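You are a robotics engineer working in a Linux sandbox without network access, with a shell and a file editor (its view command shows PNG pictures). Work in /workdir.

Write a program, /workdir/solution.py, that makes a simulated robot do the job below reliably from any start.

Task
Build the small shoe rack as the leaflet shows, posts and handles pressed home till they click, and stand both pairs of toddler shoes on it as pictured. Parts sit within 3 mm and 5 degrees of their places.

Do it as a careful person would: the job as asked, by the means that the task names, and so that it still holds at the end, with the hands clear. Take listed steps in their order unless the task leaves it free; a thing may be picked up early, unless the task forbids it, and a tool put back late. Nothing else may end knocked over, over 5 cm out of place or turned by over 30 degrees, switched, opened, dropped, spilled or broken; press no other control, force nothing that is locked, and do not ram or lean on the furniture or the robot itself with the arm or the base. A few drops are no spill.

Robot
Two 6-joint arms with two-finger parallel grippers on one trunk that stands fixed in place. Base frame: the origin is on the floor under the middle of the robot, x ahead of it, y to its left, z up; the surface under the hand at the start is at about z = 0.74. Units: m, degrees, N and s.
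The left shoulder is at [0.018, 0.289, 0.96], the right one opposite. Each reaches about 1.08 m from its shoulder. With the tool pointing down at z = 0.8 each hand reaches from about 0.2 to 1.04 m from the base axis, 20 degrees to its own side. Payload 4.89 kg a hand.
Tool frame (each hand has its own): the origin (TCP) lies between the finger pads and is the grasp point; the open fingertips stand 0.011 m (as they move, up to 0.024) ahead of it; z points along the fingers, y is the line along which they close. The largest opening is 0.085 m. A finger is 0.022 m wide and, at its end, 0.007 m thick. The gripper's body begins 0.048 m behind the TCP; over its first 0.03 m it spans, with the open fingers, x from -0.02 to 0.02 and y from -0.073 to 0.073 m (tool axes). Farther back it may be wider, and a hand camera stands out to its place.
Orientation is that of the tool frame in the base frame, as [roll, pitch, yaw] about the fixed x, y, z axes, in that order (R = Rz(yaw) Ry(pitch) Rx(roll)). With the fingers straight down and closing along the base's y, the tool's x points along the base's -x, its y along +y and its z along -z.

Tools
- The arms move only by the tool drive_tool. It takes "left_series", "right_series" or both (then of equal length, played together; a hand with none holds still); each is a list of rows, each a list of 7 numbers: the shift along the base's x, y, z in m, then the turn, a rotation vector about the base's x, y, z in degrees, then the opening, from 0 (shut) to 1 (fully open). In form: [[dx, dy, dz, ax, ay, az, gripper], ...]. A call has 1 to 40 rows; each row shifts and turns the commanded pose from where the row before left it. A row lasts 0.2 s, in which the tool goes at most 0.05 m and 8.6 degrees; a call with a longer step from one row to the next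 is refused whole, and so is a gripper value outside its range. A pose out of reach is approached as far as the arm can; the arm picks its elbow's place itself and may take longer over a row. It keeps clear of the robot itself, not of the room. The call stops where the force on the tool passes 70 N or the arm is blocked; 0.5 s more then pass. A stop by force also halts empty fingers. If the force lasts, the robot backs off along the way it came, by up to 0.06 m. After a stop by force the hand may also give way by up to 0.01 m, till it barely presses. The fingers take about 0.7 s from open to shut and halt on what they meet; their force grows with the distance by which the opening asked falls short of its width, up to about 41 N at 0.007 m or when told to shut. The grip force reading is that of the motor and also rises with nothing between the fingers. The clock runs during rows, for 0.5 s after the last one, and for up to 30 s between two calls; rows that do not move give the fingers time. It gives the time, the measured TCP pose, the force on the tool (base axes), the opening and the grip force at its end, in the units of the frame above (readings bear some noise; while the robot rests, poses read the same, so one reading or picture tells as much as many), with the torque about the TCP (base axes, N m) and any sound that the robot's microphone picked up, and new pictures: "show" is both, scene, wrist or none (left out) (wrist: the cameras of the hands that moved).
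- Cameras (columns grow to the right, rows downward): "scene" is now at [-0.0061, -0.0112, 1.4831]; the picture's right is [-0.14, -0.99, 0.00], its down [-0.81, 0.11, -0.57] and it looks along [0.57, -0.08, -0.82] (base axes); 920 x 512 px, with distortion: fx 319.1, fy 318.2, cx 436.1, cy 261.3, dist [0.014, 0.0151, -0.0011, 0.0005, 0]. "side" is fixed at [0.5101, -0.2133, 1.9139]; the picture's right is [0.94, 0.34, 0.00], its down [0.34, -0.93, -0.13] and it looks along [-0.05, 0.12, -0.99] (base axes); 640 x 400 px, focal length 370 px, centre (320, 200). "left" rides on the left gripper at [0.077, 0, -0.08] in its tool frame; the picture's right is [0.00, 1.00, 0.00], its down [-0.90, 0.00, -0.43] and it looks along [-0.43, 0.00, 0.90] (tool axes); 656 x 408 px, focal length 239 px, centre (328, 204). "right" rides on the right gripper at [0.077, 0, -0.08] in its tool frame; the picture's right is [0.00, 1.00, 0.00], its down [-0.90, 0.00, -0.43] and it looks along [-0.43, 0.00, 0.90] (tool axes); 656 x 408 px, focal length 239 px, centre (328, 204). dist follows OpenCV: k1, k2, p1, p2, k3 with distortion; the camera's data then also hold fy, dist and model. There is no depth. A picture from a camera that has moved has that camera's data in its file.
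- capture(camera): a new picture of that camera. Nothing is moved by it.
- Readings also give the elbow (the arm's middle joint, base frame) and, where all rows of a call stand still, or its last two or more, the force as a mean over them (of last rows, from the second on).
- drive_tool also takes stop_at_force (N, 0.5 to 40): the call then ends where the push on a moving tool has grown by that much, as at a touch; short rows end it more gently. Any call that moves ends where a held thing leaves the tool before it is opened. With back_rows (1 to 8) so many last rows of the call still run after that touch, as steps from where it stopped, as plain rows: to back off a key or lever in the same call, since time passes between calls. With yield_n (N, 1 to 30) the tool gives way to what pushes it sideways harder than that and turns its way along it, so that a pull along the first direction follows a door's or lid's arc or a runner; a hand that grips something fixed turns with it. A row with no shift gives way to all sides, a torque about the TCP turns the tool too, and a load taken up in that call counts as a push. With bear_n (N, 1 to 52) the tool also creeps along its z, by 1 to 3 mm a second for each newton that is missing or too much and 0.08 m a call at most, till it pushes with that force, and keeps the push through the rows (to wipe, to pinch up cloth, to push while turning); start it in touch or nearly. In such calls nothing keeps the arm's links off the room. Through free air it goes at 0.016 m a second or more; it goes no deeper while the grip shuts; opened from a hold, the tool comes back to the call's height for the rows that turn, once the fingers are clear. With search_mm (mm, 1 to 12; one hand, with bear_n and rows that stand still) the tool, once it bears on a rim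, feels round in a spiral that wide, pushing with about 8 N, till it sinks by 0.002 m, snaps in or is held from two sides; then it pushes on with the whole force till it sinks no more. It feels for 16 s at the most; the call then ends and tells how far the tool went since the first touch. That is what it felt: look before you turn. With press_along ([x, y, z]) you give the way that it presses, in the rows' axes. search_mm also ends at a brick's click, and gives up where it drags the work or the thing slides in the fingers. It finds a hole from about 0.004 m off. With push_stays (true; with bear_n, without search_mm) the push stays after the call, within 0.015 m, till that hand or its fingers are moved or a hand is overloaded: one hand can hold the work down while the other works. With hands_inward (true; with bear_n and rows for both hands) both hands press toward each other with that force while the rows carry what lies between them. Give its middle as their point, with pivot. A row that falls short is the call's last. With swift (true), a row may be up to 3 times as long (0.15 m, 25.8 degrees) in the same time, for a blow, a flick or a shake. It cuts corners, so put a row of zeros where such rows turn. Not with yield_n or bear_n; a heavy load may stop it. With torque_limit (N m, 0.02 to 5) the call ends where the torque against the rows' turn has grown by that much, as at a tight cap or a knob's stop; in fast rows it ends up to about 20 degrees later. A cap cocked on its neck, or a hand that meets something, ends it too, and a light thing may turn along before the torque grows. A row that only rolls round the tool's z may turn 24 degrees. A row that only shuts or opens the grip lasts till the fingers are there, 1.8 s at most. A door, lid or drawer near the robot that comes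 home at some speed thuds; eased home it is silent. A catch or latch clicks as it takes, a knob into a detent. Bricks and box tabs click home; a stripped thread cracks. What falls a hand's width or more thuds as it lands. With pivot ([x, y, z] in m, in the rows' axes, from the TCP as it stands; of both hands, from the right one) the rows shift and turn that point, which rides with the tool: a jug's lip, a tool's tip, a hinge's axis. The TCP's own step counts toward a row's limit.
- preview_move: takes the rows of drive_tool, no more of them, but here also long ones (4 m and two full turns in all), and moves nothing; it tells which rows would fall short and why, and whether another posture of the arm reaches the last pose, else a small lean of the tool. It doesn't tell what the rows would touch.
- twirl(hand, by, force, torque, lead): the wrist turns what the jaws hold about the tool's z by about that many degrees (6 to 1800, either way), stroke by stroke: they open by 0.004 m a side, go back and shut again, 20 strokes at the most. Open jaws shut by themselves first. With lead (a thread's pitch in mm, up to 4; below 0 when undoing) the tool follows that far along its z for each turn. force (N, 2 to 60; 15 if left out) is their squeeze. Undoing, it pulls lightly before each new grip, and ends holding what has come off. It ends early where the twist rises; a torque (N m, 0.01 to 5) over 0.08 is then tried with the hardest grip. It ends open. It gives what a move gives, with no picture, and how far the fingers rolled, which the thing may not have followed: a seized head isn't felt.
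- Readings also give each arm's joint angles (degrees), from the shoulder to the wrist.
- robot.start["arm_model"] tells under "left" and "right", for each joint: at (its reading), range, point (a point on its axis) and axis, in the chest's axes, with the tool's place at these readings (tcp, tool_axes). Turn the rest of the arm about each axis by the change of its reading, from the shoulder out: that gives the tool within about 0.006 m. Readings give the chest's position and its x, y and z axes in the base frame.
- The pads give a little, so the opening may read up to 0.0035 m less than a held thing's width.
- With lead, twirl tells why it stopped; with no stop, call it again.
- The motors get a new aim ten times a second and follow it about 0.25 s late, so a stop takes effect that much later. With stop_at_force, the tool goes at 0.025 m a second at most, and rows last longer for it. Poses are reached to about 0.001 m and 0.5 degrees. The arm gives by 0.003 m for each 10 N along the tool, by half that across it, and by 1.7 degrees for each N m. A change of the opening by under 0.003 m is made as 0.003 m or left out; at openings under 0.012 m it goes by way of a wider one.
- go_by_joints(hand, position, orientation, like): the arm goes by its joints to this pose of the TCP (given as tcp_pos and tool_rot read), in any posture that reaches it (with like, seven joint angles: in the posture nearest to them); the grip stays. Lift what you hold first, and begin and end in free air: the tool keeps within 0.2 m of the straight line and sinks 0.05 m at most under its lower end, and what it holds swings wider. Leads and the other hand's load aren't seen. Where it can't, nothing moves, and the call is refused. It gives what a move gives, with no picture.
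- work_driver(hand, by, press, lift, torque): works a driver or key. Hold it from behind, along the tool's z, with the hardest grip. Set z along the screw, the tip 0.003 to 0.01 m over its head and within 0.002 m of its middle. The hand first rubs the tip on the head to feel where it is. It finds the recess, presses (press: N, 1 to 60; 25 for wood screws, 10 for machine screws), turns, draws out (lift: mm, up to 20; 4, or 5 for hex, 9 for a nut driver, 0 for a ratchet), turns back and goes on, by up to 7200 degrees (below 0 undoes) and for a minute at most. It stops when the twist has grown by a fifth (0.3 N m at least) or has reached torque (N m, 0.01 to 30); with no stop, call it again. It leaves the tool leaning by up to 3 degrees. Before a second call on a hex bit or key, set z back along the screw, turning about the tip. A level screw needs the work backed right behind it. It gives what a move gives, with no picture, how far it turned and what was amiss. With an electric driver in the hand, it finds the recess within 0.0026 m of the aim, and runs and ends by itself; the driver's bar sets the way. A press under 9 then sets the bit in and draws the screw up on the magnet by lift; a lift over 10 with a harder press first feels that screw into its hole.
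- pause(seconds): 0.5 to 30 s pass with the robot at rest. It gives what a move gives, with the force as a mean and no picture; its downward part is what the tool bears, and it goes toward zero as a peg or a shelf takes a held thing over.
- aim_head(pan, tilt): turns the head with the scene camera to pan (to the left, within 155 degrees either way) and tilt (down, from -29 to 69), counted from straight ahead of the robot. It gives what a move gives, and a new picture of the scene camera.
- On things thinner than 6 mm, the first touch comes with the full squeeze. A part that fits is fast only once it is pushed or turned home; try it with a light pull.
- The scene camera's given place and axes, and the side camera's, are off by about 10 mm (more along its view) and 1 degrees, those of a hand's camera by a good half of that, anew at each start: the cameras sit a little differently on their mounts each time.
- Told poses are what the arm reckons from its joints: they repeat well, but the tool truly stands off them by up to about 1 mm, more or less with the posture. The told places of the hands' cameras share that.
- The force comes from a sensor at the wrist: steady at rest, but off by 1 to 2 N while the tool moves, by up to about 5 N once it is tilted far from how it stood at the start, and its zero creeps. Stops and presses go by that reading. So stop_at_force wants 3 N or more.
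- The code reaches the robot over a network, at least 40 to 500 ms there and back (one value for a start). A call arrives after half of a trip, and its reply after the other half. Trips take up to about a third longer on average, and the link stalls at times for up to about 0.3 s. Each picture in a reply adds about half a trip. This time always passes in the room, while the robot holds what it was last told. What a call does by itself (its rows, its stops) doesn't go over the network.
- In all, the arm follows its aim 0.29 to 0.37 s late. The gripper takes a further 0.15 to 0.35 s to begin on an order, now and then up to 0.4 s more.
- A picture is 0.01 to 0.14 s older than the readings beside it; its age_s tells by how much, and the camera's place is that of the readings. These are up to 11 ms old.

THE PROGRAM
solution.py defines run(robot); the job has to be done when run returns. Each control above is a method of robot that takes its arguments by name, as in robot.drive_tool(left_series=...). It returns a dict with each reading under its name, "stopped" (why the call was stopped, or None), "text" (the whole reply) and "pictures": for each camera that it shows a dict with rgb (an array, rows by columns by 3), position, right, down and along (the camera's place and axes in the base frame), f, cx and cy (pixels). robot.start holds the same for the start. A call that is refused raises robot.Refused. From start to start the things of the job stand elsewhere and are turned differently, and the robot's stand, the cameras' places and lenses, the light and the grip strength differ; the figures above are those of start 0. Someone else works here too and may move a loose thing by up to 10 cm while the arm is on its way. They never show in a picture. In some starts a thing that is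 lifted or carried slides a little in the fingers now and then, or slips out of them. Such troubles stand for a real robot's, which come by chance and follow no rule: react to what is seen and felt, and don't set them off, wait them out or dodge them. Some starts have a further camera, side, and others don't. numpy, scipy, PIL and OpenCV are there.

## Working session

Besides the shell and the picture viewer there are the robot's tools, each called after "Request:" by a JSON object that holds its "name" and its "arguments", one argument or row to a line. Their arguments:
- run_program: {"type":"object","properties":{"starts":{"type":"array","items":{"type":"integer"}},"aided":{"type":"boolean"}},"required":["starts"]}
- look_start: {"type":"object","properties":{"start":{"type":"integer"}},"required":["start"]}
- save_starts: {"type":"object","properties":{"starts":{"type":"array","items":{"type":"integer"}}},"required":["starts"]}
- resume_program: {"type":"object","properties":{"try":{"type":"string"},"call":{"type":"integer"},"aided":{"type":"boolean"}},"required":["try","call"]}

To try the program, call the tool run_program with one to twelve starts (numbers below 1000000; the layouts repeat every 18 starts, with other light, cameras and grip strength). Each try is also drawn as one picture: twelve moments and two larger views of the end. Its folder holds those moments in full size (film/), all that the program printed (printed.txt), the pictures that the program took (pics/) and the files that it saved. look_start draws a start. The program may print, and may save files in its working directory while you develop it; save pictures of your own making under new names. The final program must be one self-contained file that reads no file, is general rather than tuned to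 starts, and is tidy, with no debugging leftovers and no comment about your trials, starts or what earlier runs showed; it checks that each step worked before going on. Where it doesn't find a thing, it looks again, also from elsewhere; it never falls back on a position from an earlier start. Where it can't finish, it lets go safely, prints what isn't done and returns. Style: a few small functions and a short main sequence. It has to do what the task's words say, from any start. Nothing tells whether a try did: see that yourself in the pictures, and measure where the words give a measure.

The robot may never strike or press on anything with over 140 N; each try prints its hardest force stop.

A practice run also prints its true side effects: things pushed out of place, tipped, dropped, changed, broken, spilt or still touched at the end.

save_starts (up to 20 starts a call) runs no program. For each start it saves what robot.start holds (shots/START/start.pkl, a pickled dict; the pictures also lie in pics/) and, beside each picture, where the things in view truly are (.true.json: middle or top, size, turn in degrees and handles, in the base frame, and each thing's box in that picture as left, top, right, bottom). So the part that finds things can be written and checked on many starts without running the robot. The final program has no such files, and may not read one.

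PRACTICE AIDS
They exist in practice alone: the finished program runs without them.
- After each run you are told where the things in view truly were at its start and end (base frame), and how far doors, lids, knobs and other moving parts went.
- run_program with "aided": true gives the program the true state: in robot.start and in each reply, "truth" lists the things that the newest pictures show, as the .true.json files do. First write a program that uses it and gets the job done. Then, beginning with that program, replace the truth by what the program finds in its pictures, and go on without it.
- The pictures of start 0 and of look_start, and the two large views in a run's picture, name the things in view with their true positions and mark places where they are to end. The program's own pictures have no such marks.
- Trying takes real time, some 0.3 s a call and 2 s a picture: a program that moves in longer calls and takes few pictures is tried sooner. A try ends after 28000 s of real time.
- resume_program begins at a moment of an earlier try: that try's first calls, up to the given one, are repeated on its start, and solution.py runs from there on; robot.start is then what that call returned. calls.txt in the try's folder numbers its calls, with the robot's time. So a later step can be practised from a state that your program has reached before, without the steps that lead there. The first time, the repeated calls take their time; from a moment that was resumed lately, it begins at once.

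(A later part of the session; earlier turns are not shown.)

Request:
{"name": "run_program", "arguments": {
  "starts": [44,45,46,47,48,49,50,51,52,53,54,61]
}}

```text
start 44: the program ran to its end; ended at 642 s after 271 calls; force stops 0; side effects: none; picture: runs/019_start44/film.png
truly, at the start (base frame, m): bottom tier middle [0.688, 0.035, 0.767], turned -90.0 degrees; end rail middle [0.503, 0.15, 0.773], turned -90.0 degrees; end rail middle [0.472, 0.209, 0.773], turned 107.0 degrees; shelf rod middle [0.598, -0.216, 0.763], turned 0.0 degrees; shelf rod middle [0.598, -0.258, 0.763], turned 0.0 degrees; shelf rod middle [0.598, -0.3, 0.763], turned 0.0 degrees; shelf rod middle [0.598, -0.342, 0.763], turned 0.0 degrees; shelf rod middle [0.598, -0.384, 0.763], turned 0.0 degrees; left pink toddler shoe middle [0.688, 0.31, 0.783], turned 4.0 degrees; right pink toddler shoe middle [0.473, 0.445, 0.783], turned 114.0 degrees; left teal toddler shoe middle [0.693, 0.447, 0.783], turned 179.0 degrees; right teal toddler shoe middle [0.513, 0.31, 0.783], turned 7.0 degrees; rack post middle [0.462, 0.071, 0.812], turned -90.0 degrees; rack post middle [0.534, 0.071, 0.812], turned -90.0 degrees; rack post middle [0.462, -0.001, 0.812], turned -90.0 degrees; rack post middle [0.534, -0.001, 0.812], turned -90.0 degrees
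truly, at the end (base frame, m): bottom tier middle [0.689, 0.035, 0.767], turned -90.0 degrees; end rail middle [0.689, -0.13, 0.89], turned -90.0 degrees; end rail middle [0.688, 0.2, 0.89], turned 90.0 degrees; shelf rod middle [0.749, 0.035, 0.898], turned -90.0 degrees; shelf rod middle [0.719, 0.036, 0.898], turned -90.0 degrees; shelf rod middle [0.689, 0.036, 0.898], turned -90.0 degrees; shelf rod middle [0.659, 0.034, 0.898], turned -90.0 degrees; shelf rod middle [0.629, 0.035, 0.898], turned -90.0 degrees; left pink toddler shoe middle [0.691, 0.143, 0.937], turned -1.0 degrees; right pink toddler shoe middle [0.692, 0.077, 0.937], turned 1.0 degrees; left teal toddler shoe middle [0.691, -0.006, 0.937], turned 0.0 degrees; right teal toddler shoe middle [0.692, -0.072, 0.937], turned 0.0 degrees; rack post middle [0.629, 0.2, 0.824], turned -95.0 degrees; rack post middle [0.749, 0.2, 0.824], turned -92.0 degrees; rack post middle [0.629, -0.13, 0.824], turned -103.0 degrees; rack post middle [0.749, -0.13, 0.824], turned -85.0 degrees

start 45: the program ran to its end; ended at 823 s after 301 calls; force stops 0; side effects: none; picture: runs/019_start45/film.png
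truly, at the start (base frame, m): bottom tier middle [0.693, -0.026, 0.767], turned -90.0 degrees; end rail middle [0.508, 0.09, 0.773], turned -90.0 degrees; end rail middle [0.509, 0.158, 0.773], turned -90.0 degrees; shelf rod middle [0.601, -0.276, 0.763], turned 0.0 degrees; shelf rod middle [0.601, -0.318, 0.763], turned 0.0 degrees; shelf rod middle [0.601, -0.36, 0.763], turned 0.0 degrees; shelf rod middle [0.601, -0.402, 0.763], turned 0.0 degrees; shelf rod middle [0.6, -0.444, 0.763], turned 0.0 degrees; left pink toddler shoe middle [0.689, 0.452, 0.778], turned -22.0 degrees; right pink toddler shoe middle [0.496, 0.379, 0.783], turned 149.0 degrees; left teal toddler shoe middle [0.68, 0.311, 0.783], turned -179.0 degrees; right teal toddler shoe middle [0.523, 0.234, 0.783], turned -12.0 degrees; rack post middle [0.467, 0.011, 0.812], turned -90.0 degrees; rack post middle [0.539, 0.011, 0.812], turned -90.0 degrees; rack post middle [0.466, -0.061, 0.812], turned -90.0 degrees; rack post middle [0.538, -0.061, 0.812], turned -90.0 degrees
truly, at the end (base frame, m): bottom tier middle [0.693, -0.026, 0.767], turned -90.0 degrees; end rail middle [0.692, -0.191, 0.89], turned -90.0 degrees; end rail middle [0.695, 0.139, 0.89], turned 90.0 degrees; shelf rod middle [0.753, -0.027, 0.898], turned 90.0 degrees; shelf rod middle [0.724, -0.027, 0.898], turned 90.0 degrees; shelf rod middle [0.693, -0.027, 0.898], turned 90.0 degrees; shelf rod middle [0.663, -0.026, 0.898], turned 90.0 degrees; shelf rod middle [0.633, -0.026, 0.898], turned 90.0 degrees; left pink toddler shoe middle [0.698, 0.08, 0.937], turned -1.0 degrees; right pink toddler shoe middle [0.696, 0.014, 0.937], turned 1.0 degrees; left teal toddler shoe middle [0.694, -0.067, 0.937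], turned -2.0 degrees; right teal toddler shoe middle [0.695, -0.133, 0.937], turned 0.0 degrees; rack post middle [0.634, 0.14, 0.824], turned -89.0 degrees; rack post middle [0.754, 0.139, 0.824], turned -89.0 degrees; rack post middle [0.632, -0.19, 0.824], turned -93.0 degrees; rack post middle [0.752, -0.191, 0.824], turned -95.0 degrees
end rail: the end rail has moved; looking again

start 46: the program ran to its end; ended at 735 s after 312 calls; force stops 0; side effects: none; picture: runs/019_start46/film.png
truly, at the start (base frame, m): bottom tier middle [0.638, -0.015, 0.767], turned -90.0 degrees; end rail middle [0.453, 0.1, 0.773], turned -90.0 degrees; end rail middle [0.472, 0.17, 0.773], turned -98.0 degrees; shelf rod middle [0.548, -0.266, 0.763], turned 0.0 degrees; shelf rod middle [0.548, -0.308, 0.763], turned 0.0 degrees; shelf rod middle [0.548, -0.35, 0.763], turned 0.0 degrees; shelf rod middle [0.548, -0.392, 0.763], turned 0.0 degrees; shelf rod middle [0.548, -0.434, 0.763], turned 0.0 degrees; left pink toddler shoe middle [0.638, 0.26, 0.783], turned 4.0 degrees; right pink toddler shoe middle [0.413, 0.42, 0.783], turned -37.0 degrees; left teal toddler shoe middle [0.641, 0.393, 0.783], turned -5.0 degrees; right teal toddler shoe middle [0.463, 0.26, 0.783], turned 7.0 degrees; rack post middle [0.412, 0.021, 0.812], turned -90.0 degrees; rack post middle [0.484, 0.021, 0.812], turned -90.0 degrees; rack post middle [0.412, -0.051, 0.812], turned -90.0 degrees; rack post middle [0.484, -0.051, 0.812], turned -90.0 degrees
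truly, at the end (base frame, m): bottom tier middle [0.639, -0.015, 0.767], turned -90.0 degrees; end rail middle [0.64, -0.18, 0.89], turned -90.0 degrees; end rail middle [0.639, 0.151, 0.89], turned 90.0 degrees; shelf rod middle [0.7, -0.016, 0.898], turned 90.0 degrees; shelf rod middle [0.67, -0.016, 0.898], turned 90.0 degrees; shelf rod middle [0.639, -0.016, 0.898], turned 90.0 degrees; shelf rod middle [0.609, -0.016, 0.898], turned 90.0 degrees; shelf rod middle [0.579, -0.016, 0.898], turned 90.0 degrees; left pink toddler shoe middle [0.642, 0.093, 0.937], turned -1.0 degrees; right pink toddler shoe middle [0.642, 0.027, 0.937], turned 0.0 degrees; left teal toddler shoe middle [0.642, -0.056, 0.937], turned -1.0 degrees; right teal toddler shoe middle [0.642, -0.123, 0.937], turned 0.0 degrees; rack post middle [0.579, 0.15, 0.824], turned -92.0 degrees; rack post middle [0.699, 0.15, 0.824], turned -91.0 degrees; rack post middle [0.579, -0.18, 0.824], turned -94.0 degrees; rack post middle [0.699, -0.18, 0.824], turned -91.0 degrees
end rail: the end rail has moved; looking again

start 47: the program ran to its end; ended at 744 s after 320 calls; force stops 0; side effects: none; picture: runs/019_start47/film.png
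truly, at the start (base frame, m): bottom tier middle [0.688, -0.015, 0.767], turned -90.0 degrees; end rail middle [0.503, 0.1, 0.773], turned -90.0 degrees; end rail middle [0.503, 0.168, 0.773], turned -90.0 degrees; shelf rod middle [0.598, -0.266, 0.763], turned 0.0 degrees; shelf rod middle [0.598, -0.308, 0.763], turned 0.0 degrees; shelf rod middle [0.598, -0.35, 0.763], turned 0.0 degrees; shelf rod middle [0.598, -0.392, 0.763], turned 0.0 degrees; shelf rod middle [0.598, -0.434, 0.763], turned 0.0 degrees; left pink toddler shoe middle [0.688, 0.26, 0.783], turned 4.0 degrees; right pink toddler shoe middle [0.488, 0.407, 0.783], turned 160.0 degrees; left teal toddler shoe middle [0.741, 0.35, 0.783], turned -7.0 degrees; right teal toddler shoe middle [0.513, 0.261, 0.783], turned 7.0 degrees; rack post middle [0.462, 0.021, 0.812], turned -90.0 degrees; rack post middle [0.534, 0.021, 0.812], turned -90.0 degrees; rack post middle [0.462, -0.051, 0.812], turned -90.0 degrees; rack post middle [0.534, -0.051, 0.812], turned -90.0 degrees
truly, at the end (base frame, m): bottom tier middle [0.69, -0.015, 0.767], turned -90.0 degrees; end rail middle [0.691, -0.18, 0.89], turned -90.0 degrees; end rail middle [0.69, 0.15, 0.89], turned 90.0 degrees; shelf rod middle [0.751, -0.015, 0.898], turned 90.0 degrees; shelf rod middle [0.72, -0.016, 0.898], turned 90.0 degrees; shelf rod middle [0.691, -0.015, 0.898], turned 90.0 degrees; shelf rod middle [0.661, -0.014, 0.898], turned 90.0 degrees; shelf rod middle [0.631, -0.015, 0.898], turned 90.0 degrees; left pink toddler shoe middle [0.692, 0.094, 0.937], turned 0.0 degrees; right pink toddler shoe middle [0.693, 0.026, 0.937], turned 0.0 degrees; left teal toddler shoe middle [0.693, -0.056, 0.937], turned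 0.0 degrees; right teal toddler shoe middle [0.693, -0.123, 0.937], turned 1.0 degrees; rack post middle [0.63, 0.15, 0.824], turned -87.0 degrees; rack post middle [0.75, 0.15, 0.824], turned -88.0 degrees; rack post middle [0.63, -0.18, 0.824], turned -89.0 degrees; rack post middle [0.75, -0.18, 0.824], turned -87.0 degrees
rod: stopped in row 5 (right hand): the held thing left the tool; the commanded pose is now the measured one; looking again
left pink shoe: stopped in row 5 (left hand): the held thing left the tool; the commanded pose is now the measured one; looking again

start 48: the program ran to its end; ended at 842 s after 373 calls; force stops 0; side effects: none; picture: runs/019_start48/film.png
truly, at the start (base frame, m): bottom tier middle [0.641, 0.041, 0.767], turned -90.0 degrees; end rail middle [0.441, 0.132, 0.773], turned -72.0 degrees; end rail middle [0.456, 0.223, 0.773], turned -90.0 degrees; shelf rod middle [0.552, -0.211, 0.763], turned 0.0 degrees; shelf rod middle [0.552, -0.253, 0.763], turned 0.0 degrees; shelf rod middle [0.552, -0.295, 0.763], turned 0.0 degrees; shelf rod middle [0.552, -0.337, 0.763], turned 0.0 degrees; shelf rod middle [0.552, -0.379, 0.763], turned 0.0 degrees; left pink toddler shoe middle [0.641, 0.315, 0.783], turned 4.0 degrees; right pink toddler shoe middle [0.438, 0.496, 0.783], turned 68.0 degrees; left teal toddler shoe middle [0.634, 0.517, 0.779], turned 99.0 degrees; right teal toddler shoe middle [0.416, 0.33, 0.783], turned 179.0 degrees; rack post middle [0.415, 0.076, 0.812], turned -90.0 degrees; rack post middle [0.487, 0.076, 0.812], turned -90.0 degrees; rack post middle [0.415, 0.004, 0.812], turned -90.0 degrees; rack post middle [0.487, 0.004, 0.812], turned -90.0 degrees
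truly, at the end (base frame, m): bottom tier middle [0.642, 0.041, 0.767], turned -90.0 degrees; end rail middle [0.643, -0.124, 0.89], turned -90.0 degrees; end rail middle [0.642, 0.206, 0.89], turned 90.0 degrees; shelf rod middle [0.702, 0.041, 0.898], turned -90.0 degrees; shelf rod middle [0.673, 0.042, 0.898], turned -90.0 degrees; shelf rod middle [0.643, 0.042, 0.898], turned -90.0 degrees; shelf rod middle [0.613, 0.04, 0.898], turned -90.0 degrees; shelf rod middle [0.582, 0.042, 0.898], turned -90.0 degrees; left pink toddler shoe middle [0.645, 0.149, 0.937], turned 0.0 degrees; right pink toddler shoe middle [0.645, 0.081, 0.937], turned 0.0 degrees; left teal toddler shoe middle [0.644, -0.001, 0.937], turned -2.0 degrees; right teal toddler shoe middle [0.644, -0.067, 0.937], turned 1.0 degrees; rack post middle [0.582, 0.206, 0.824], turned -84.0 degrees; rack post middle [0.702, 0.206, 0.824], turned -88.0 degrees; rack post middle [0.582, -0.124, 0.824], turned -89.0 degrees; rack post middle [0.702, -0.124, 0.824], turned -87.0 degrees
right pink shoe: the right pink shoe is no longer where it was; looking again

start 49: the program ran to its end; ended at 781 s after 332 calls; force stops 0; side effects: none; picture: runs/019_start49/film.png
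truly, at the start (base frame, m): bottom tier middle [0.544, -0.087, 0.767], turned -89.0 degrees; end rail middle [0.366, -0.005, 0.773], turned 94.0 degrees; end rail middle [0.357, 0.094, 0.773], turned -89.0 degrees; shelf rod middle [0.456, -0.339, 0.763], turned 1.0 degrees; shelf rod middle [0.457, -0.381, 0.763], turned 1.0 degrees; shelf rod middle [0.457, -0.422, 0.763], turned 1.0 degrees; shelf rod middle [0.458, -0.464, 0.763], turned 1.0 degrees; shelf rod middle [0.458, -0.506, 0.763], turned 1.0 degrees; left pink toddler shoe middle [0.424, 0.389, 0.778], turned -180.0 degrees; right pink toddler shoe middle [0.365, 0.287, 0.783], turned -5.0 degrees; left teal toddler shoe middle [0.515, 0.237, 0.783], turned 117.0 degrees; right teal toddler shoe middle [0.348, 0.18, 0.783], turned 161.0 degrees; rack post middle [0.317, -0.053, 0.812], turned -89.0 degrees; rack post middle [0.389, -0.052, 0.812], turned -89.0 degrees; rack post middle [0.318, -0.125, 0.812], turned -89.0 degrees; rack post middle [0.39, -0.124, 0.812], turned -89.0 degrees
truly, at the end (base frame, m): bottom tier middle [0.544, -0.087, 0.767], turned -89.0 degrees; end rail middle [0.546, -0.252, 0.89], turned -89.0 degrees; end rail middle [0.543, 0.078, 0.89], turned 91.0 degrees; shelf rod middle [0.605, -0.086, 0.899], turned -89.0 degrees; shelf rod middle [0.575, -0.086, 0.898], turned -89.0 degrees; shelf rod middle [0.545, -0.087, 0.898], turned -89.0 degrees; shelf rod middle [0.515, -0.088, 0.898], turned -89.0 degrees; shelf rod middle [0.485, -0.087, 0.899], turned -89.0 degrees; left pink toddler shoe middle [0.546, 0.02, 0.937], turned 1.0 degrees; right pink toddler shoe middle [0.546, -0.046, 0.937], turned 1.0 degrees; left teal toddler shoe middle [0.547, -0.128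, 0.937], turned 0.0 degrees; right teal toddler shoe middle [0.547, -0.195, 0.937], turned 1.0 degrees; rack post middle [0.482, 0.078, 0.824], turned -86.0 degrees; rack post middle [0.602, 0.079, 0.824], turned -86.0 degrees; rack post middle [0.486, -0.252, 0.824], turned -92.0 degrees; rack post middle [0.606, -0.251, 0.824], turned -88.0 degrees
right pink shoe: stopped in row 5 (left hand): the held thing left the tool; the commanded pose is now the measured one; looking again
right pink shoe: stopped in row 5 (left hand): the held thing left the tool; the commanded pose is now the measured one; looking again

start 50: the program ran to its end; ended at 747 s after 312 calls; force stops 0; side effects: none; picture: runs/019_start50/film.png
truly, at the start (base frame, m): bottom tier middle [0.635, 0.003, 0.767], turned -90.0 degrees; end rail middle [0.449, 0.117, 0.773], turned -90.0 degrees; end rail middle [0.448, 0.185, 0.773], turned -90.0 degrees; shelf rod middle [0.546, -0.249, 0.763], turned 0.0 degrees; shelf rod middle [0.547, -0.291, 0.763], turned 0.0 degrees; shelf rod middle [0.547, -0.333, 0.763], turned 0.0 degrees; shelf rod middle [0.547, -0.375, 0.763], turned 0.0 degrees; shelf rod middle [0.548, -0.417, 0.763], turned 0.0 degrees; left pink toddler shoe middle [0.633, 0.278, 0.783], turned 4.0 degrees; right pink toddler shoe middle [0.464, 0.462, 0.782], turned 74.0 degrees; left teal toddler shoe middle [0.6, 0.412, 0.783], turned 86.0 degrees; right teal toddler shoe middle [0.424, 0.294, 0.783], turned 134.0 degrees; rack post middle [0.408, 0.037, 0.812], turned -90.0 degrees; rack post middle [0.48, 0.038, 0.812], turned -90.0 degrees; rack post middle [0.409, -0.035, 0.812], turned -90.0 degrees; rack post middle [0.481, -0.034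, 0.812], turned -90.0 degrees
truly, at the end (base frame, m): bottom tier middle [0.635, 0.003, 0.767], turned -90.0 degrees; end rail middle [0.637, -0.162, 0.89], turned -90.0 degrees; end rail middle [0.634, 0.168, 0.89], turned 90.0 degrees; shelf rod middle [0.695, 0.004, 0.899], turned -89.0 degrees; shelf rod middle [0.665, 0.003, 0.898], turned -89.0 degrees; shelf rod middle [0.636, 0.004, 0.898], turned -89.0 degrees; shelf rod middle [0.605, 0.004, 0.898], turned -89.0 degrees; shelf rod middle [0.576, 0.002, 0.898], turned -90.0 degrees; left pink toddler shoe middle [0.637, 0.111, 0.937], turned 0.0 degrees; right pink toddler shoe middle [0.638, 0.045, 0.937], turned 2.0 degrees; left teal toddler shoe middle [0.638, -0.038, 0.937], turned 0.0 degrees; right teal toddler shoe middle [0.639, -0.104, 0.937], turned 1.0 degrees; rack post middle [0.574, 0.168, 0.824], turned -88.0 degrees; rack post middle [0.694, 0.168, 0.824], turned -89.0 degrees; rack post middle [0.577, -0.162, 0.824], turned -87.0 degrees; rack post middle [0.697, -0.162, 0.824], turned -94.0 degrees
right pink shoe: the right pink shoe is no longer where it was; looking again

start 51: the program ran to its end; ended at 835 s after 310 calls; force stops 0; side effects: none; picture: runs/019_start51/film.png
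truly, at the start (base frame, m): bottom tier middle [0.739, 0.05, 0.767], turned -89.0 degrees; end rail middle [0.553, 0.163, 0.773], turned -89.0 degrees; end rail middle [0.552, 0.231, 0.773], turned -89.0 degrees; shelf rod middle [0.652, -0.202, 0.763], turned 1.0 degrees; shelf rod middle [0.653, -0.244, 0.763], turned 1.0 degrees; shelf rod middle [0.653, -0.286, 0.763], turned 1.0 degrees; shelf rod middle [0.654, -0.328, 0.763], turned 1.0 degrees; shelf rod middle [0.654, -0.37, 0.763], turned 1.0 degrees; left pink toddler shoe middle [0.736, 0.325, 0.783], turned 5.0 degrees; right pink toddler shoe middle [0.493, 0.48, 0.783], turned 35.0 degrees; left teal toddler shoe middle [0.771, 0.516, 0.78], turned 88.0 degrees; right teal toddler shoe middle [0.56, 0.324, 0.783], turned 8.0 degrees; rack post middle [0.513, 0.084, 0.812], turned -89.0 degrees; rack post middle [0.585, 0.085, 0.812], turned -89.0 degrees; rack post middle [0.513, 0.012, 0.812], turned -89.0 degrees; rack post middle [0.585, 0.013, 0.812], turned -89.0 degrees
truly, at the end (base frame, m): bottom tier middle [0.739, 0.051, 0.767], turned -89.0 degrees; end rail middle [0.741, -0.115, 0.89], turned -89.0 degrees; end rail middle [0.737, 0.216, 0.89], turned 91.0 degrees; shelf rod middle [0.8, 0.051, 0.899], turned -89.0 degrees; shelf rod middle [0.77, 0.052, 0.898], turned -89.0 degrees; shelf rod middle [0.739, 0.052, 0.898], turned -89.0 degrees; shelf rod middle [0.709, 0.05, 0.898], turned -89.0 degrees; shelf rod middle [0.68, 0.05, 0.899], turned -89.0 degrees; left pink toddler shoe middle [0.741, 0.158, 0.937], turned 0.0 degrees; right pink toddler shoe middle [0.742, 0.093, 0.937], turned 1.0 degrees; left teal toddler shoe middle [0.742, 0.009, 0.937], turned 0.0 degrees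; right teal toddler shoe middle [0.743, -0.058, 0.937], turned 1.0 degrees; rack post middle [0.677, 0.215, 0.824], turned -86.0 degrees; rack post middle [0.797, 0.216, 0.824], turned -87.0 degrees; rack post middle [0.681, -0.115, 0.824], turned -87.0 degrees; rack post middle [0.801, -0.114, 0.824], turned -88.0 degrees

start 52: the program ran to its end; ended at 914 s after 388 calls; force stops 0; side effects: none; picture: runs/019_start52/film.png
truly, at the start (base frame, m): bottom tier middle [0.685, 0.037, 0.767], turned -89.0 degrees; end rail middle [0.484, 0.162, 0.773], turned 90.0 degrees; end rail middle [0.498, 0.217, 0.773], turned -89.0 degrees; shelf rod middle [0.599, -0.216, 0.763], turned 1.0 degrees; shelf rod middle [0.599, -0.258, 0.763], turned 1.0 degrees; shelf rod middle [0.6, -0.3, 0.763], turned 1.0 degrees; shelf rod middle [0.6, -0.342, 0.763], turned 1.0 degrees; shelf rod middle [0.601, -0.384, 0.763], turned 1.0 degrees; left pink toddler shoe middle [0.682, 0.311, 0.783], turned 5.0 degrees; right pink toddler shoe middle [0.479, 0.461, 0.783], turned -110.0 degrees; left teal toddler shoe middle [0.665, 0.461, 0.783], turned -24.0 degrees; right teal toddler shoe middle [0.507, 0.31, 0.783], turned 8.0 degrees; rack post middle [0.459, 0.07, 0.812], turned -89.0 degrees; rack post middle [0.531, 0.071, 0.812], turned -89.0 degrees; rack post middle [0.46, -0.002, 0.812], turned -89.0 degrees; rack post middle [0.532, -0.001, 0.812], turned -89.0 degrees
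truly, at the end (base frame, m): bottom tier middle [0.685, 0.037, 0.767], turned -89.0 degrees; end rail middle [0.688, -0.129, 0.89], turned -89.0 degrees; end rail middle [0.684, 0.202, 0.89], turned 91.0 degrees; shelf rod middle [0.746, 0.037, 0.898], turned -89.0 degrees; shelf rod middle [0.716, 0.037, 0.898], turned -89.0 degrees; shelf rod middle [0.686, 0.037, 0.898], turned -89.0 degrees; shelf rod middle [0.656, 0.036, 0.898], turned -89.0 degrees; shelf rod middle [0.626, 0.037, 0.898], turned -89.0 degrees; left pink toddler shoe middle [0.687, 0.144, 0.937], turned 0.0 degrees; right pink toddler shoe middle [0.689, 0.078, 0.937], turned 1.0 degrees; left teal toddler shoe middle [0.689, -0.005, 0.937], turned 0.0 degrees; right teal toddler shoe middle [0.69, -0.072, 0.937], turned 1.0 degrees; rack post middle [0.628, -0.129, 0.824], turned 90.0 degrees; rack post middle [0.743, 0.202, 0.824], turned -86.0 degrees; rack post middle [0.748, -0.128, 0.824], turned -85.0 degrees; rack post middle [0.623, 0.201, 0.824], turned -87.0 degrees
post: stopped in row 7 (left hand): the held thing left the tool; the commanded pose is now the measured one; looking again
rod: stopped in row 5 (right hand): the held thing left the tool; the commanded pose is now the measured one; looking again
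handle: the handle has moved; looking again

start 53: the program ran to its end; ended at 707 s after 287 calls; force stops 0; side effects: none; picture: runs/019_start53/film.png
truly, at the start (base frame, m): bottom tier middle [0.587, 0.098, 0.767], turned -91.0 degrees; end rail middle [0.323, 0.124, 0.773], turned -179.0 degrees; end rail middle [0.405, 0.284, 0.773], turned -91.0 degrees; shelf rod middle [0.493, -0.151, 0.763], turned -1.0 degrees; shelf rod middle [0.492, -0.193, 0.763], turned -1.0 degrees; shelf rod middle [0.491, -0.235, 0.763], turned -1.0 degrees; shelf rod middle [0.49, -0.277, 0.763], turned -1.0 degrees; shelf rod middle [0.49, -0.319, 0.763], turned -1.0 degrees; left pink toddler shoe middle [0.61, 0.378, 0.783], turned -5.0 degrees; right pink toddler shoe middle [0.422, 0.568, 0.78], turned 90.0 degrees; left teal toddler shoe middle [0.621, 0.489, 0.783], turned 143.0 degrees; right teal toddler shoe middle [0.417, 0.377, 0.783], turned 6.0 degrees; rack post middle [0.362, 0.138, 0.812], turned -91.0 degrees; rack post middle [0.434, 0.137, 0.812], turned -91.0 degrees; rack post middle [0.36, 0.066, 0.812], turned -91.0 degrees; rack post middle [0.432, 0.065, 0.812], turned -91.0 degrees
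truly, at the end (base frame, m): bottom tier middle [0.587, 0.098, 0.767], turned -91.0 degrees; end rail middle [0.585, -0.067, 0.89], turned -91.0 degrees; end rail middle [0.591, 0.263, 0.89], turned 89.0 degrees; shelf rod middle [0.648, 0.096, 0.898], turned 89.0 degrees; shelf rod middle [0.618, 0.096, 0.898], turned 89.0 degrees; shelf rod middle [0.588, 0.098, 0.898], turned 89.0 degrees; shelf rod middle [0.558, 0.097, 0.898], turned 89.0 degrees; shelf rod middle [0.528, 0.099, 0.898], turned 89.0 degrees; left pink toddler shoe middle [0.592, 0.205, 0.937], turned -2.0 degrees; right pink toddler shoe middle [0.591, 0.14, 0.937], turned -1.0 degrees; left teal toddler shoe middle [0.589, 0.055, 0.937], turned -2.0 degrees; right teal toddler shoe middle [0.589, -0.009, 0.937], turned 0.0 degrees; rack post middle [0.53, 0.264, 0.824], turned -93.0 degrees; rack post middle [0.65, 0.262, 0.824], turned -90.0 degrees; rack post middle [0.524, -0.066, 0.824], turned -92.0 degrees; rack post middle [0.644, -0.068, 0.824], turned -91.0 degrees

start 54: the program ran to its end; ended at 743 s after 323 calls; force stops 0; side effects: none; picture: runs/019_start54/film.png
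truly, at the start (base frame, m): bottom tier middle [0.638, -0.065, 0.767], turned -90.0 degrees; end rail middle [0.46, 0.021, 0.773], turned 100.0 degrees; end rail middle [0.453, 0.118, 0.773], turned -90.0 degrees; shelf rod middle [0.548, -0.316, 0.763], turned 0.0 degrees; shelf rod middle [0.548, -0.358, 0.763], turned 0.0 degrees; shelf rod middle [0.548, -0.4, 0.763], turned 0.0 degrees; shelf rod middle [0.548, -0.442, 0.763], turned 0.0 degrees; shelf rod middle [0.548, -0.484, 0.763], turned 0.0 degrees; left pink toddler shoe middle [0.638, 0.21, 0.783], turned 4.0 degrees; right pink toddler shoe middle [0.434, 0.355, 0.783], turned 170.0 degrees; left teal toddler shoe middle [0.657, 0.396, 0.781], turned 30.0 degrees; right teal toddler shoe middle [0.404, 0.202, 0.783], turned 21.0 degrees; rack post middle [0.412, -0.029, 0.812], turned -90.0 degrees; rack post middle [0.484, -0.029, 0.812], turned -90.0 degrees; rack post middle [0.412, -0.101, 0.812], turned -90.0 degrees; rack post middle [0.484, -0.101, 0.812], turned -90.0 degrees
truly, at the end (base frame, m): bottom tier middle [0.639, -0.065, 0.767], turned -90.0 degrees; end rail middle [0.64, -0.231, 0.89], turned -90.0 degrees; end rail middle [0.64, 0.1, 0.89], turned 90.0 degrees; shelf rod middle [0.7, -0.065, 0.898], turned 90.0 degrees; shelf rod middle [0.67, -0.065, 0.898], turned 90.0 degrees; shelf rod middle [0.64, -0.065, 0.898], turned 90.0 degrees; shelf rod middle [0.61, -0.064, 0.898], turned 90.0 degrees; shelf rod middle [0.58, -0.064, 0.898], turned 90.0 degrees; left pink toddler shoe middle [0.642, 0.042, 0.937], turned -1.0 degrees; right pink toddler shoe middle [0.643, -0.023, 0.937], turned 0.0 degrees; left teal toddler shoe middle [0.642, -0.107, 0.937], turned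 -1.0 degrees; right teal toddler shoe middle [0.643, -0.173, 0.937], turned 1.0 degrees; rack post middle [0.579, 0.1, 0.824], turned -82.0 degrees; rack post middle [0.699, 0.1, 0.824], turned -91.0 degrees; rack post middle [0.579, -0.23, 0.824], turned -91.0 degrees; rack post middle [0.699, -0.23, 0.824], turned -94.0 degrees
handle: the handle has moved; looking again

start 61: the program ran to its end; ended at 812 s after 362 calls; force stops 0; side effects: none; picture: runs/019_start61/film.png
truly, at the start (base frame, m): bottom tier middle [0.543, -0.052, 0.767], turned -89.0 degrees; end rail middle [0.357, 0.06, 0.773], turned -89.0 degrees; end rail middle [0.356, 0.128, 0.773], turned -89.0 degrees; shelf rod middle [0.456, -0.305, 0.763], turned 1.0 degrees; shelf rod middle [0.457, -0.347, 0.763], turned 1.0 degrees; shelf rod middle [0.458, -0.389, 0.763], turned 1.0 degrees; shelf rod middle [0.458, -0.431, 0.763], turned 1.0 degrees; shelf rod middle [0.459, -0.473, 0.763], turned 1.0 degrees; left pink toddler shoe middle [0.539, 0.222, 0.783], turned 5.0 degrees; right pink toddler shoe middle [0.358, 0.356, 0.783], turned -134.0 degrees; left teal toddler shoe middle [0.589, 0.363, 0.783], turned 7.0 degrees; right teal toddler shoe middle [0.364, 0.221, 0.783], turned 8.0 degrees; rack post middle [0.317, -0.019, 0.812], turned -89.0 degrees; rack post middle [0.389, -0.018, 0.812], turned -89.0 degrees; rack post middle [0.318, -0.091, 0.812], turned -89.0 degrees; rack post middle [0.39, -0.09, 0.812], turned -89.0 degrees
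truly, at the end (base frame, m): bottom tier middle [0.543, -0.051, 0.767], turned -89.0 degrees; end rail middle [0.547, -0.216, 0.89], turned -89.0 degrees; end rail middle [0.54, 0.114, 0.89], turned 91.0 degrees; shelf rod middle [0.603, -0.051, 0.898], turned -89.0 degrees; shelf rod middle [0.574, -0.052, 0.898], turned -89.0 degrees; shelf rod middle [0.544, -0.052, 0.898], turned -89.0 degrees; shelf rod middle [0.513, -0.053, 0.898], turned -89.0 degrees; shelf rod middle [0.484, -0.054, 0.898], turned -89.0 degrees; left pink toddler shoe middle [0.543, 0.055, 0.937], turned 0.0 degrees; right pink toddler shoe middle [0.544, -0.009, 0.937], turned 3.0 degrees; left teal toddler shoe middle [0.546, -0.093, 0.937], turned 1.0 degrees; right teal toddler shoe middle [0.548, -0.16, 0.937], turned 1.0 degrees; rack post middle [0.479, 0.113, 0.824], turned -88.0 degrees; rack post middle [0.599, 0.115, 0.824], turned -90.0 degrees; rack post middle [0.487, -0.217, 0.824], turned -88.0 degrees; rack post middle [0.607, -0.215, 0.824], turned -90.0 degrees
rod: stopped in row 5 (right hand): the held thing left the tool; the commanded pose is now the measured one; looking again
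```

```bash
cd /workdir; ls runs/019_start44 | grep -v "^v[0-9]"; cat runs/019_start44/printed.txt | head; for r in runs/019_start*; do echo "== $r snaps $(grep -c 'seat True heard: .*snap\|press True' $r/log.txt) moves $(grep -c MOVE $r/log.txt) $(tail -1 $r/log.txt)"; grep "would meet\|out of reach\|limit at\|blocked\|leant\|MISHAP\|heard" $r/log.txt | grep -v "heard: snap'\]$\|seat True heard: snap \[" | cut -c1-200; done
```

```text
calls.txt
film
film.png
log.txt
pics
printed.txt
solution.py
== runs/019_start44 snaps 6 moves 17 [271 t642] END cpu 106
[207 t498]    ! ['the left tool went since the first touch: [-0.0022, -0.0007, -0.0073]', 'heard: snap', 'stopped in row 3 (left hand): it sank and bears again, or is held from two sides; the commande
== runs/019_start45 snaps 6 moves 19 [301 t823] END cpu 262
[86 t243] MISHAP the end rail has moved
== runs/019_start46 snaps 6 moves 20 [312 t734] END cpu 121
[99 t244] MISHAP the end rail has moved
== runs/019_start47 snaps 6 moves 19 [320 t744] END cpu 146
[150 t360]    ! ['heard: thud', 'stopped in row 5 (right hand): the held thing left the tool; the commanded pose is now the measured one']
[150 t360] MISHAP stopped in row 5 (right hand): the held thing left the tool; the commanded pose is now the measured one
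[242 t561] MISHAP stopped in row 5 (left hand): the held thing left the tool; the commanded pose is now the measured one
== runs/019_start48 snaps 6 moves 25 [373 t842] END cpu 134
[216 t512] MISHAP the right pink shoe is no longer where it was
== runs/019_start49 snaps 6 moves 20 [332 t781] END cpu 252
[230 t538] MISHAP stopped in row 5 (left hand): the held thing left the tool; the commanded pose is now the measured one
[253 t609] MISHAP stopped in row 5 (left hand): the held thing left the tool; the commanded pose is now the measured one
== runs/019_start50 snaps 6 moves 20 [312 t747] END cpu 133
[204 t502]    ! ['the left tool went since the first touch: [-0.0021, -0.0012, -0.0068]', 'heard: snap', 'stopped in row 3 (left hand): it sank and bears again, or is held from two sides; the commande
[221 t535] MISHAP the right pink shoe is no longer where it was
== runs/019_start51 snaps 6 moves 20 [310 t835] END cpu 101
[204 t571]    ! ['the right tool went since the first touch: [-0.002, 0.0002, -0.0069]', 'heard: snap', 'stopped in row 3 (right hand): it sank and bears again, or is held from two sides; the commande
[219 t613]    ! ['the left tool went since the first touch: [-0.0015, -0.0016, -0.0069]', 'heard: snap', 'stopped in row 3 (left hand): it sank and bears again, or is held from two sides; the commande
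== runs/019_start52 snaps 6 moves 24 [388 t914] END cpu 187
[52 t139] MISHAP stopped in row 7 (left hand): the held thing left the tool; the commanded pose is now the measured one
[181 t466] MISHAP stopped in row 5 (right hand): the held thing left the tool; the commanded pose is now the measured one
[268 t663] MISHAP the handle has moved
== runs/019_start53 snaps 6 moves 19 [287 t707] END cpu 107
== runs/019_start54 snaps 6 moves 21 [323 t742] END cpu 129
[193 t458] MISHAP the handle has moved
== runs/019_start61 snaps 6 moves 23 [362 t812] END cpu 129
[168 t404] MISHAP stopped in row 5 (right hand): the held thing left the tool; the commanded pose is now the measured one
```

View /workdir/runs/019_start52/film.png

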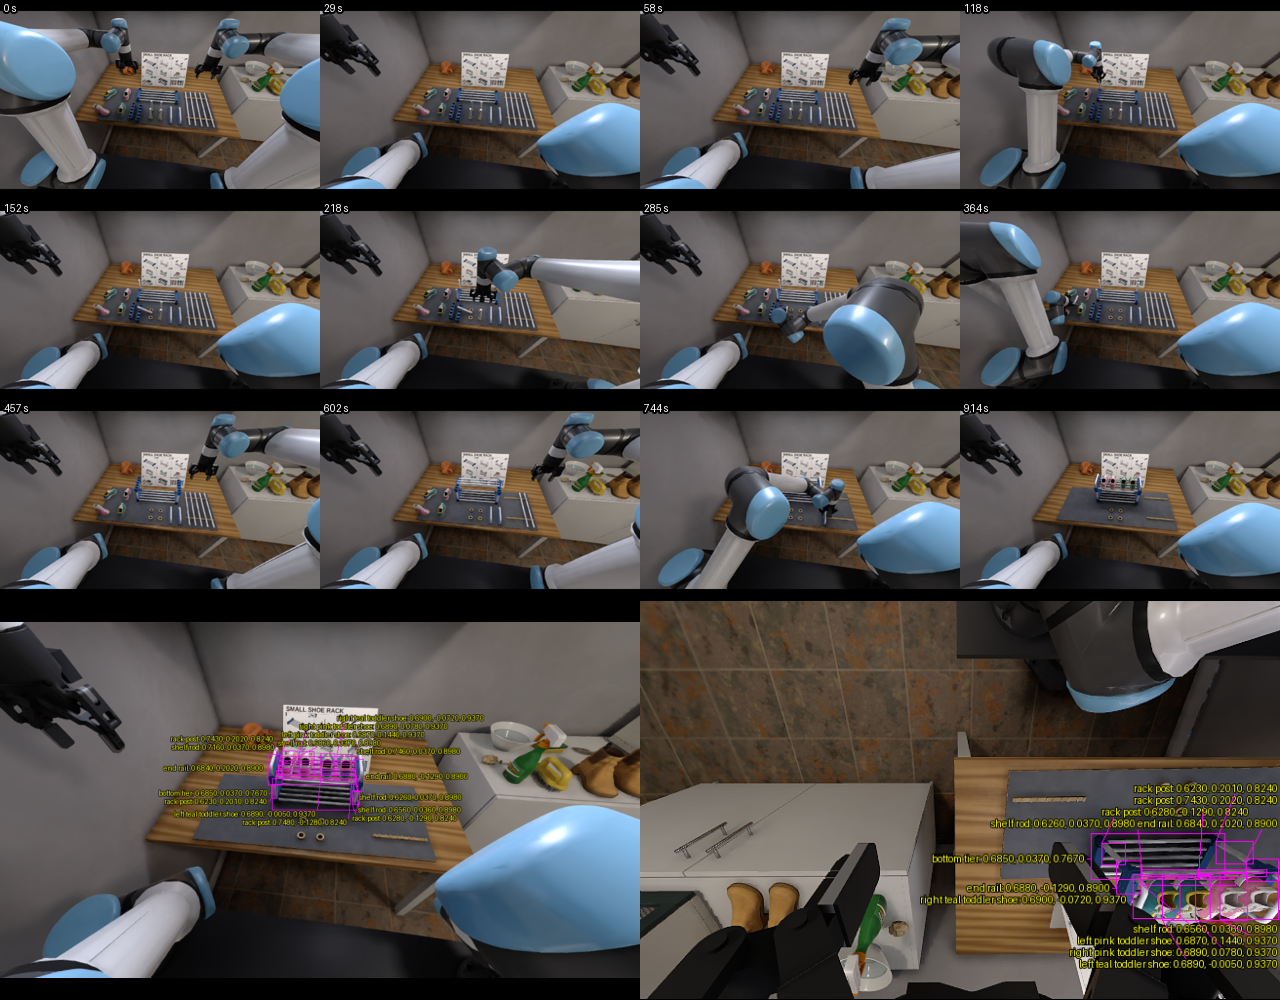

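```bash
cd /workdir; for r in 44 50 51; do echo "== $r"; grep -A12 "MOVE handle" runs/019_start$r/log.txt | grep "MOVE handle\|inhand\|lower\|picked\|went" | cut -c1-150; done; for r in runs/019_start*; do echo "== $r"; grep -A10 "MOVE handle" $r/log.txt | grep "inhand\|lower 4" | cut -c1-110| head -4; done
```

```text
== 44
[180 t433] MOVE handle right 0.0 [-183.8 -183.    23.9] l0y0 l0y0 
[186 t445]   picked w11.7 [0.9 0.3 0.9]
[188 t448]   inhand 58 [ 0.1 -0.3 -0.6] [-0.   1.1 -0. ] 0.93 
[189 t452]   lower 4 gap 8.2 [-0.6, 0.2, -0.4]
[190 t453]   lower 15 gap 7.9 [0.0, 0.9, 1.5]
[191 t456]   lower 20 gap 1.5 [-2.7, -0.4, 15.7]
[194 t461] MOVE handle left 0.3 [-184.5 -115.    23.9] l0y0 l0y1 
[201 t479]   picked w11.7 [-0.7 -0.7  0.1]
[203 t483]   inhand 61 [ 0.5 -0.2 -0.9] [ 0.   0.7 -0.2] 0.84 
[204 t486]   lower 4 gap 8.3 [-0.3, -0.2, 0.4]
[205 t488]   lower 15 gap 7.6 [-1.2, -0.3, 1.3]
[206 t490]   lower 20 gap 7.5 [-1.8, 0.0, 1.5]
[207 t498]    ! ['the left tool went since the first touch: [-0.0022, -0.0007, -0.0073]', 'heard: snap', 'stopped in row 3 (left hand): it sank and be
== 50
[178 t442] MOVE handle right 0.0 [-184.5 -184.2   23.9] l0y0 l0y0 
[184 t455]   picked w11.6 [ 0.2 -0.4  0.1]
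[186 t458]   inhand 58 [ 0.9  0.4 -0.9] [0.  0.9 0. ] 0.92 
[187 t461]   lower 4 gap 8.1 [0.8, -0.2, -0.1]
[188 t463]   lower 15 gap 7.4 [-0.6, -0.6, 0.5]
[189 t465]   lower 20 gap 0.7 [-0.9, -0.4, 0.5]
[191 t468] MOVE handle left 0.3 [-184.8 -116.2   23.9] l0y0 l0y0 
[198 t487]   picked w11.6 [-0.1  0.2  0.6]
[200 t491]   inhand 61 [ 2.1 -0.  -1.1] [0.  0.7 0.1] 0.87 
[201 t494]   lower 4 gap 8.0 [0.1, 0.0, 0.9]
[202 t496]   lower 15 gap 8.2 [0.1, 0.1, 2.1]
[203 t498]   lower 20 gap 7.2 [-0.2, 0.2, -0.2]
[204 t502]    ! ['the left tool went since the first touch: [-0.0021, -0.0012, -0.0068]', 'heard: snap', 'stopped in row 3 (left hand): it sank and be
== 51
[192 t540] MOVE handle right 0.0 [-182.8 -184.9   23.9] l0y1 l0y1 
[198 t554]   picked w11.6 [0.6 0.1 0.4]
[200 t558]   inhand 61 [ 0.8 -0.4 -0.6] [ 0.   0.6 -0.1] 0.85 
[201 t562]   lower 4 gap 8.1 [0.9, -1.0, 0.9]
[202 t564]   lower 15 gap 7.9 [0.2, -0.4, 1.8]
[203 t566]   lower 20 gap 7.8 [-0.2, -0.6, 1.7]
[204 t571]    ! ['the right tool went since the first touch: [-0.002, 0.0002, -0.0069]', 'heard: snap', 'stopped in row 3 (right hand): it sank and be
[206 t575] MOVE handle left 0.3 [-183.5 -117.    23.9] l0y1 l0y1 
[213 t596]   picked w11.6 [ 0.7 -0.3  0.5]
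[215 t600]   inhand 64 [-0.5 -0.6 -0.1] [-0.   0.5  0.1] 0.77 
[216 t604]   lower 4 gap 7.2 [0.0, -0.2, 0.9]
[217 t606]   lower 15 gap 7.1 [0.3, -0.5, 1.9]
[218 t608]   lower 20 gap 7.1 [-0.4, -0.1, 2.8]
[219 t613]    ! ['the left tool went since the first touch: [-0.0015, -0.0016, -0.0069]', 'heard: snap', 'stopped in row 3 (left hand): it sank and be
== runs/019_start44
[188 t448]   inhand 58 [ 0.1 -0.3 -0.6] [-0.   1.1 -0. ] 0.93 
[189 t452]   lower 4 gap 8.2 [-0.6, 0.2, -0.4]
[203 t483]   inhand 61 [ 0.5 -0.2 -0.9] [ 0.   0.7 -0.2] 0.84 
[204 t486]   lower 4 gap 8.3 [-0.3, -0.2, 0.4]
== runs/019_start45
[205 t552]   inhand 66 [-0.2 -0.3 -0.6] [ 0.   0.9 -0.1] 0.93 
[206 t557]   lower 4 gap 8.0 [-0.6, 0.1, 1.5]
[231 t627]   inhand 72 [ 0.6 -0.6 -0.1] [-0.   0.5 -0. ] 0.94 
[232 t631]   lower 4 gap 6.3 [-0.3, -0.4, -1.1]
== runs/019_start46
[205 t494]   inhand 66 [ 0.5  0.4 -0.5] [0.  0.9 0.1] 0.89 
[206 t497]   lower 4 gap 7.7 [-0.2, -0.6, -0.2]
[230 t555]   inhand 72 [-0.1 -0.3 -0.2] [-0.   0.9  0.1] 0.86 
[231 t558]   lower 4 gap 8.0 [0.1, 0.0, 0.3]
== runs/019_start47
[215 t501]   inhand 66 [ 0.7  0.3 -0.9] [0.  0.7 0.1] 0.94 
[216 t504]   lower 4 gap 8.3 [-0.5, -0.2, 0.5]
[229 t534]   inhand 69 [ 0.4 -0.  -0.5] [-0.   1.   0.2] 0.94 
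[230 t537]   lower 4 gap 8.2 [0.1, -0.2, 0.4]
== runs/019_start48
[182 t441]   inhand 58 [ 0.9 -0.4 -1.3] [ 0.   0.8 -0.1] 0.86 
[183 t444]   lower 4 gap 8.5 [0.4, 0.4, 0.6]
[196 t474]   inhand 61 [-0.3 -0.4 -0.5] [-0.   0.7 -0. ] 0.93 
[197 t477]   lower 4 gap 2.2 [-0.5, -0.4, 1.4]
== runs/019_start49
[185 t434]   inhand 58 [ 0.4  0.1 -0.4] [0.  1.3 0. ] 0.88 
[186 t438]   lower 4 gap 1.1 [0.3, 0.2, 1.6]
[203 t469]   inhand 62 [ 0.5 -0.4 -1. ] [-0.   1.1  0.1] 0.95 
[204 t472]   lower 4 gap 8.8 [0.3, 0.2, 1.2]
== runs/019_start50
[186 t458]   inhand 58 [ 0.9  0.4 -0.9] [0.  0.9 0. ] 0.92 
[187 t461]   lower 4 gap 8.1 [0.8, -0.2, -0.1]
[200 t491]   inhand 61 [ 2.1 -0.  -1.1] [0.  0.7 0.1] 0.87 
[201 t494]   lower 4 gap 8.0 [0.1, 0.0, 0.9]
== runs/019_start51
[200 t558]   inhand 61 [ 0.8 -0.4 -0.6] [ 0.   0.6 -0.1] 0.85 
[201 t562]   lower 4 gap 8.1 [0.9, -1.0, 0.9]
[215 t600]   inhand 64 [-0.5 -0.6 -0.1] [-0.   0.5  0.1] 0.77 
[216 t604]   lower 4 gap 7.2 [0.0, -0.2, 0.9]
== runs/019_start52
[293 t716]   inhand 92 [ 0.6  0.4 -0.9] [ 0.  1. -0.] 0.95 
[294 t719]   lower 4 gap 8.3 [1.2, -0.8, 0.6]
[308 t750]   inhand 95 [ 0.1 -0.1 -0.5] [ 0.   0.9 -0.1] 0.92 
[309 t753]   lower 4 gap 7.2 [-1.6, 0.8, 0.0]
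== runs/019_start53
[193 t492]   inhand 61 [ 0.4  0.6 -0.4] [-0.   0.7 -0. ] 0.92 
[194 t495]   lower 4 gap 7.1 [-0.5, 0.2, 1.9]
[207 t526]   inhand 64 [-0.6  0.1 -0.5] [-0.   0.9  0.1] 0.97 
[208 t530]   lower 4 gap 2.0 [0.0, 0.2, 1.8]
== runs/019_start54
[217 t507]   inhand 69 [ 0.7  0.5 -0.1] [0.  0.5 0. ] 0.87 
[218 t510]   lower 4 gap 7.2 [-0.3, -0.5, -0.2]
[242 t566]   inhand 75 [ 0.3  0.  -0. ] [0.  0.6 0.1] 0.90 
[243 t570]   lower 4 gap 7.8 [0.2, -0.7, -0.7]
== runs/019_start61
[218 t508]   inhand 67 [ 0.3 -0.8 -0.2] [-0.   0.1  0.2] 0.82 
[219 t511]   lower 4 gap 1.6 [-0.2, 0.1, 1.9]
[242 t568]   inhand 73 [ 0.1 -0.9  0.2] [-0.   0.2  0.1] 0.75 
[243 t571]   lower 4 gap 6.4 [0.2, -0.2, 2.0]
```

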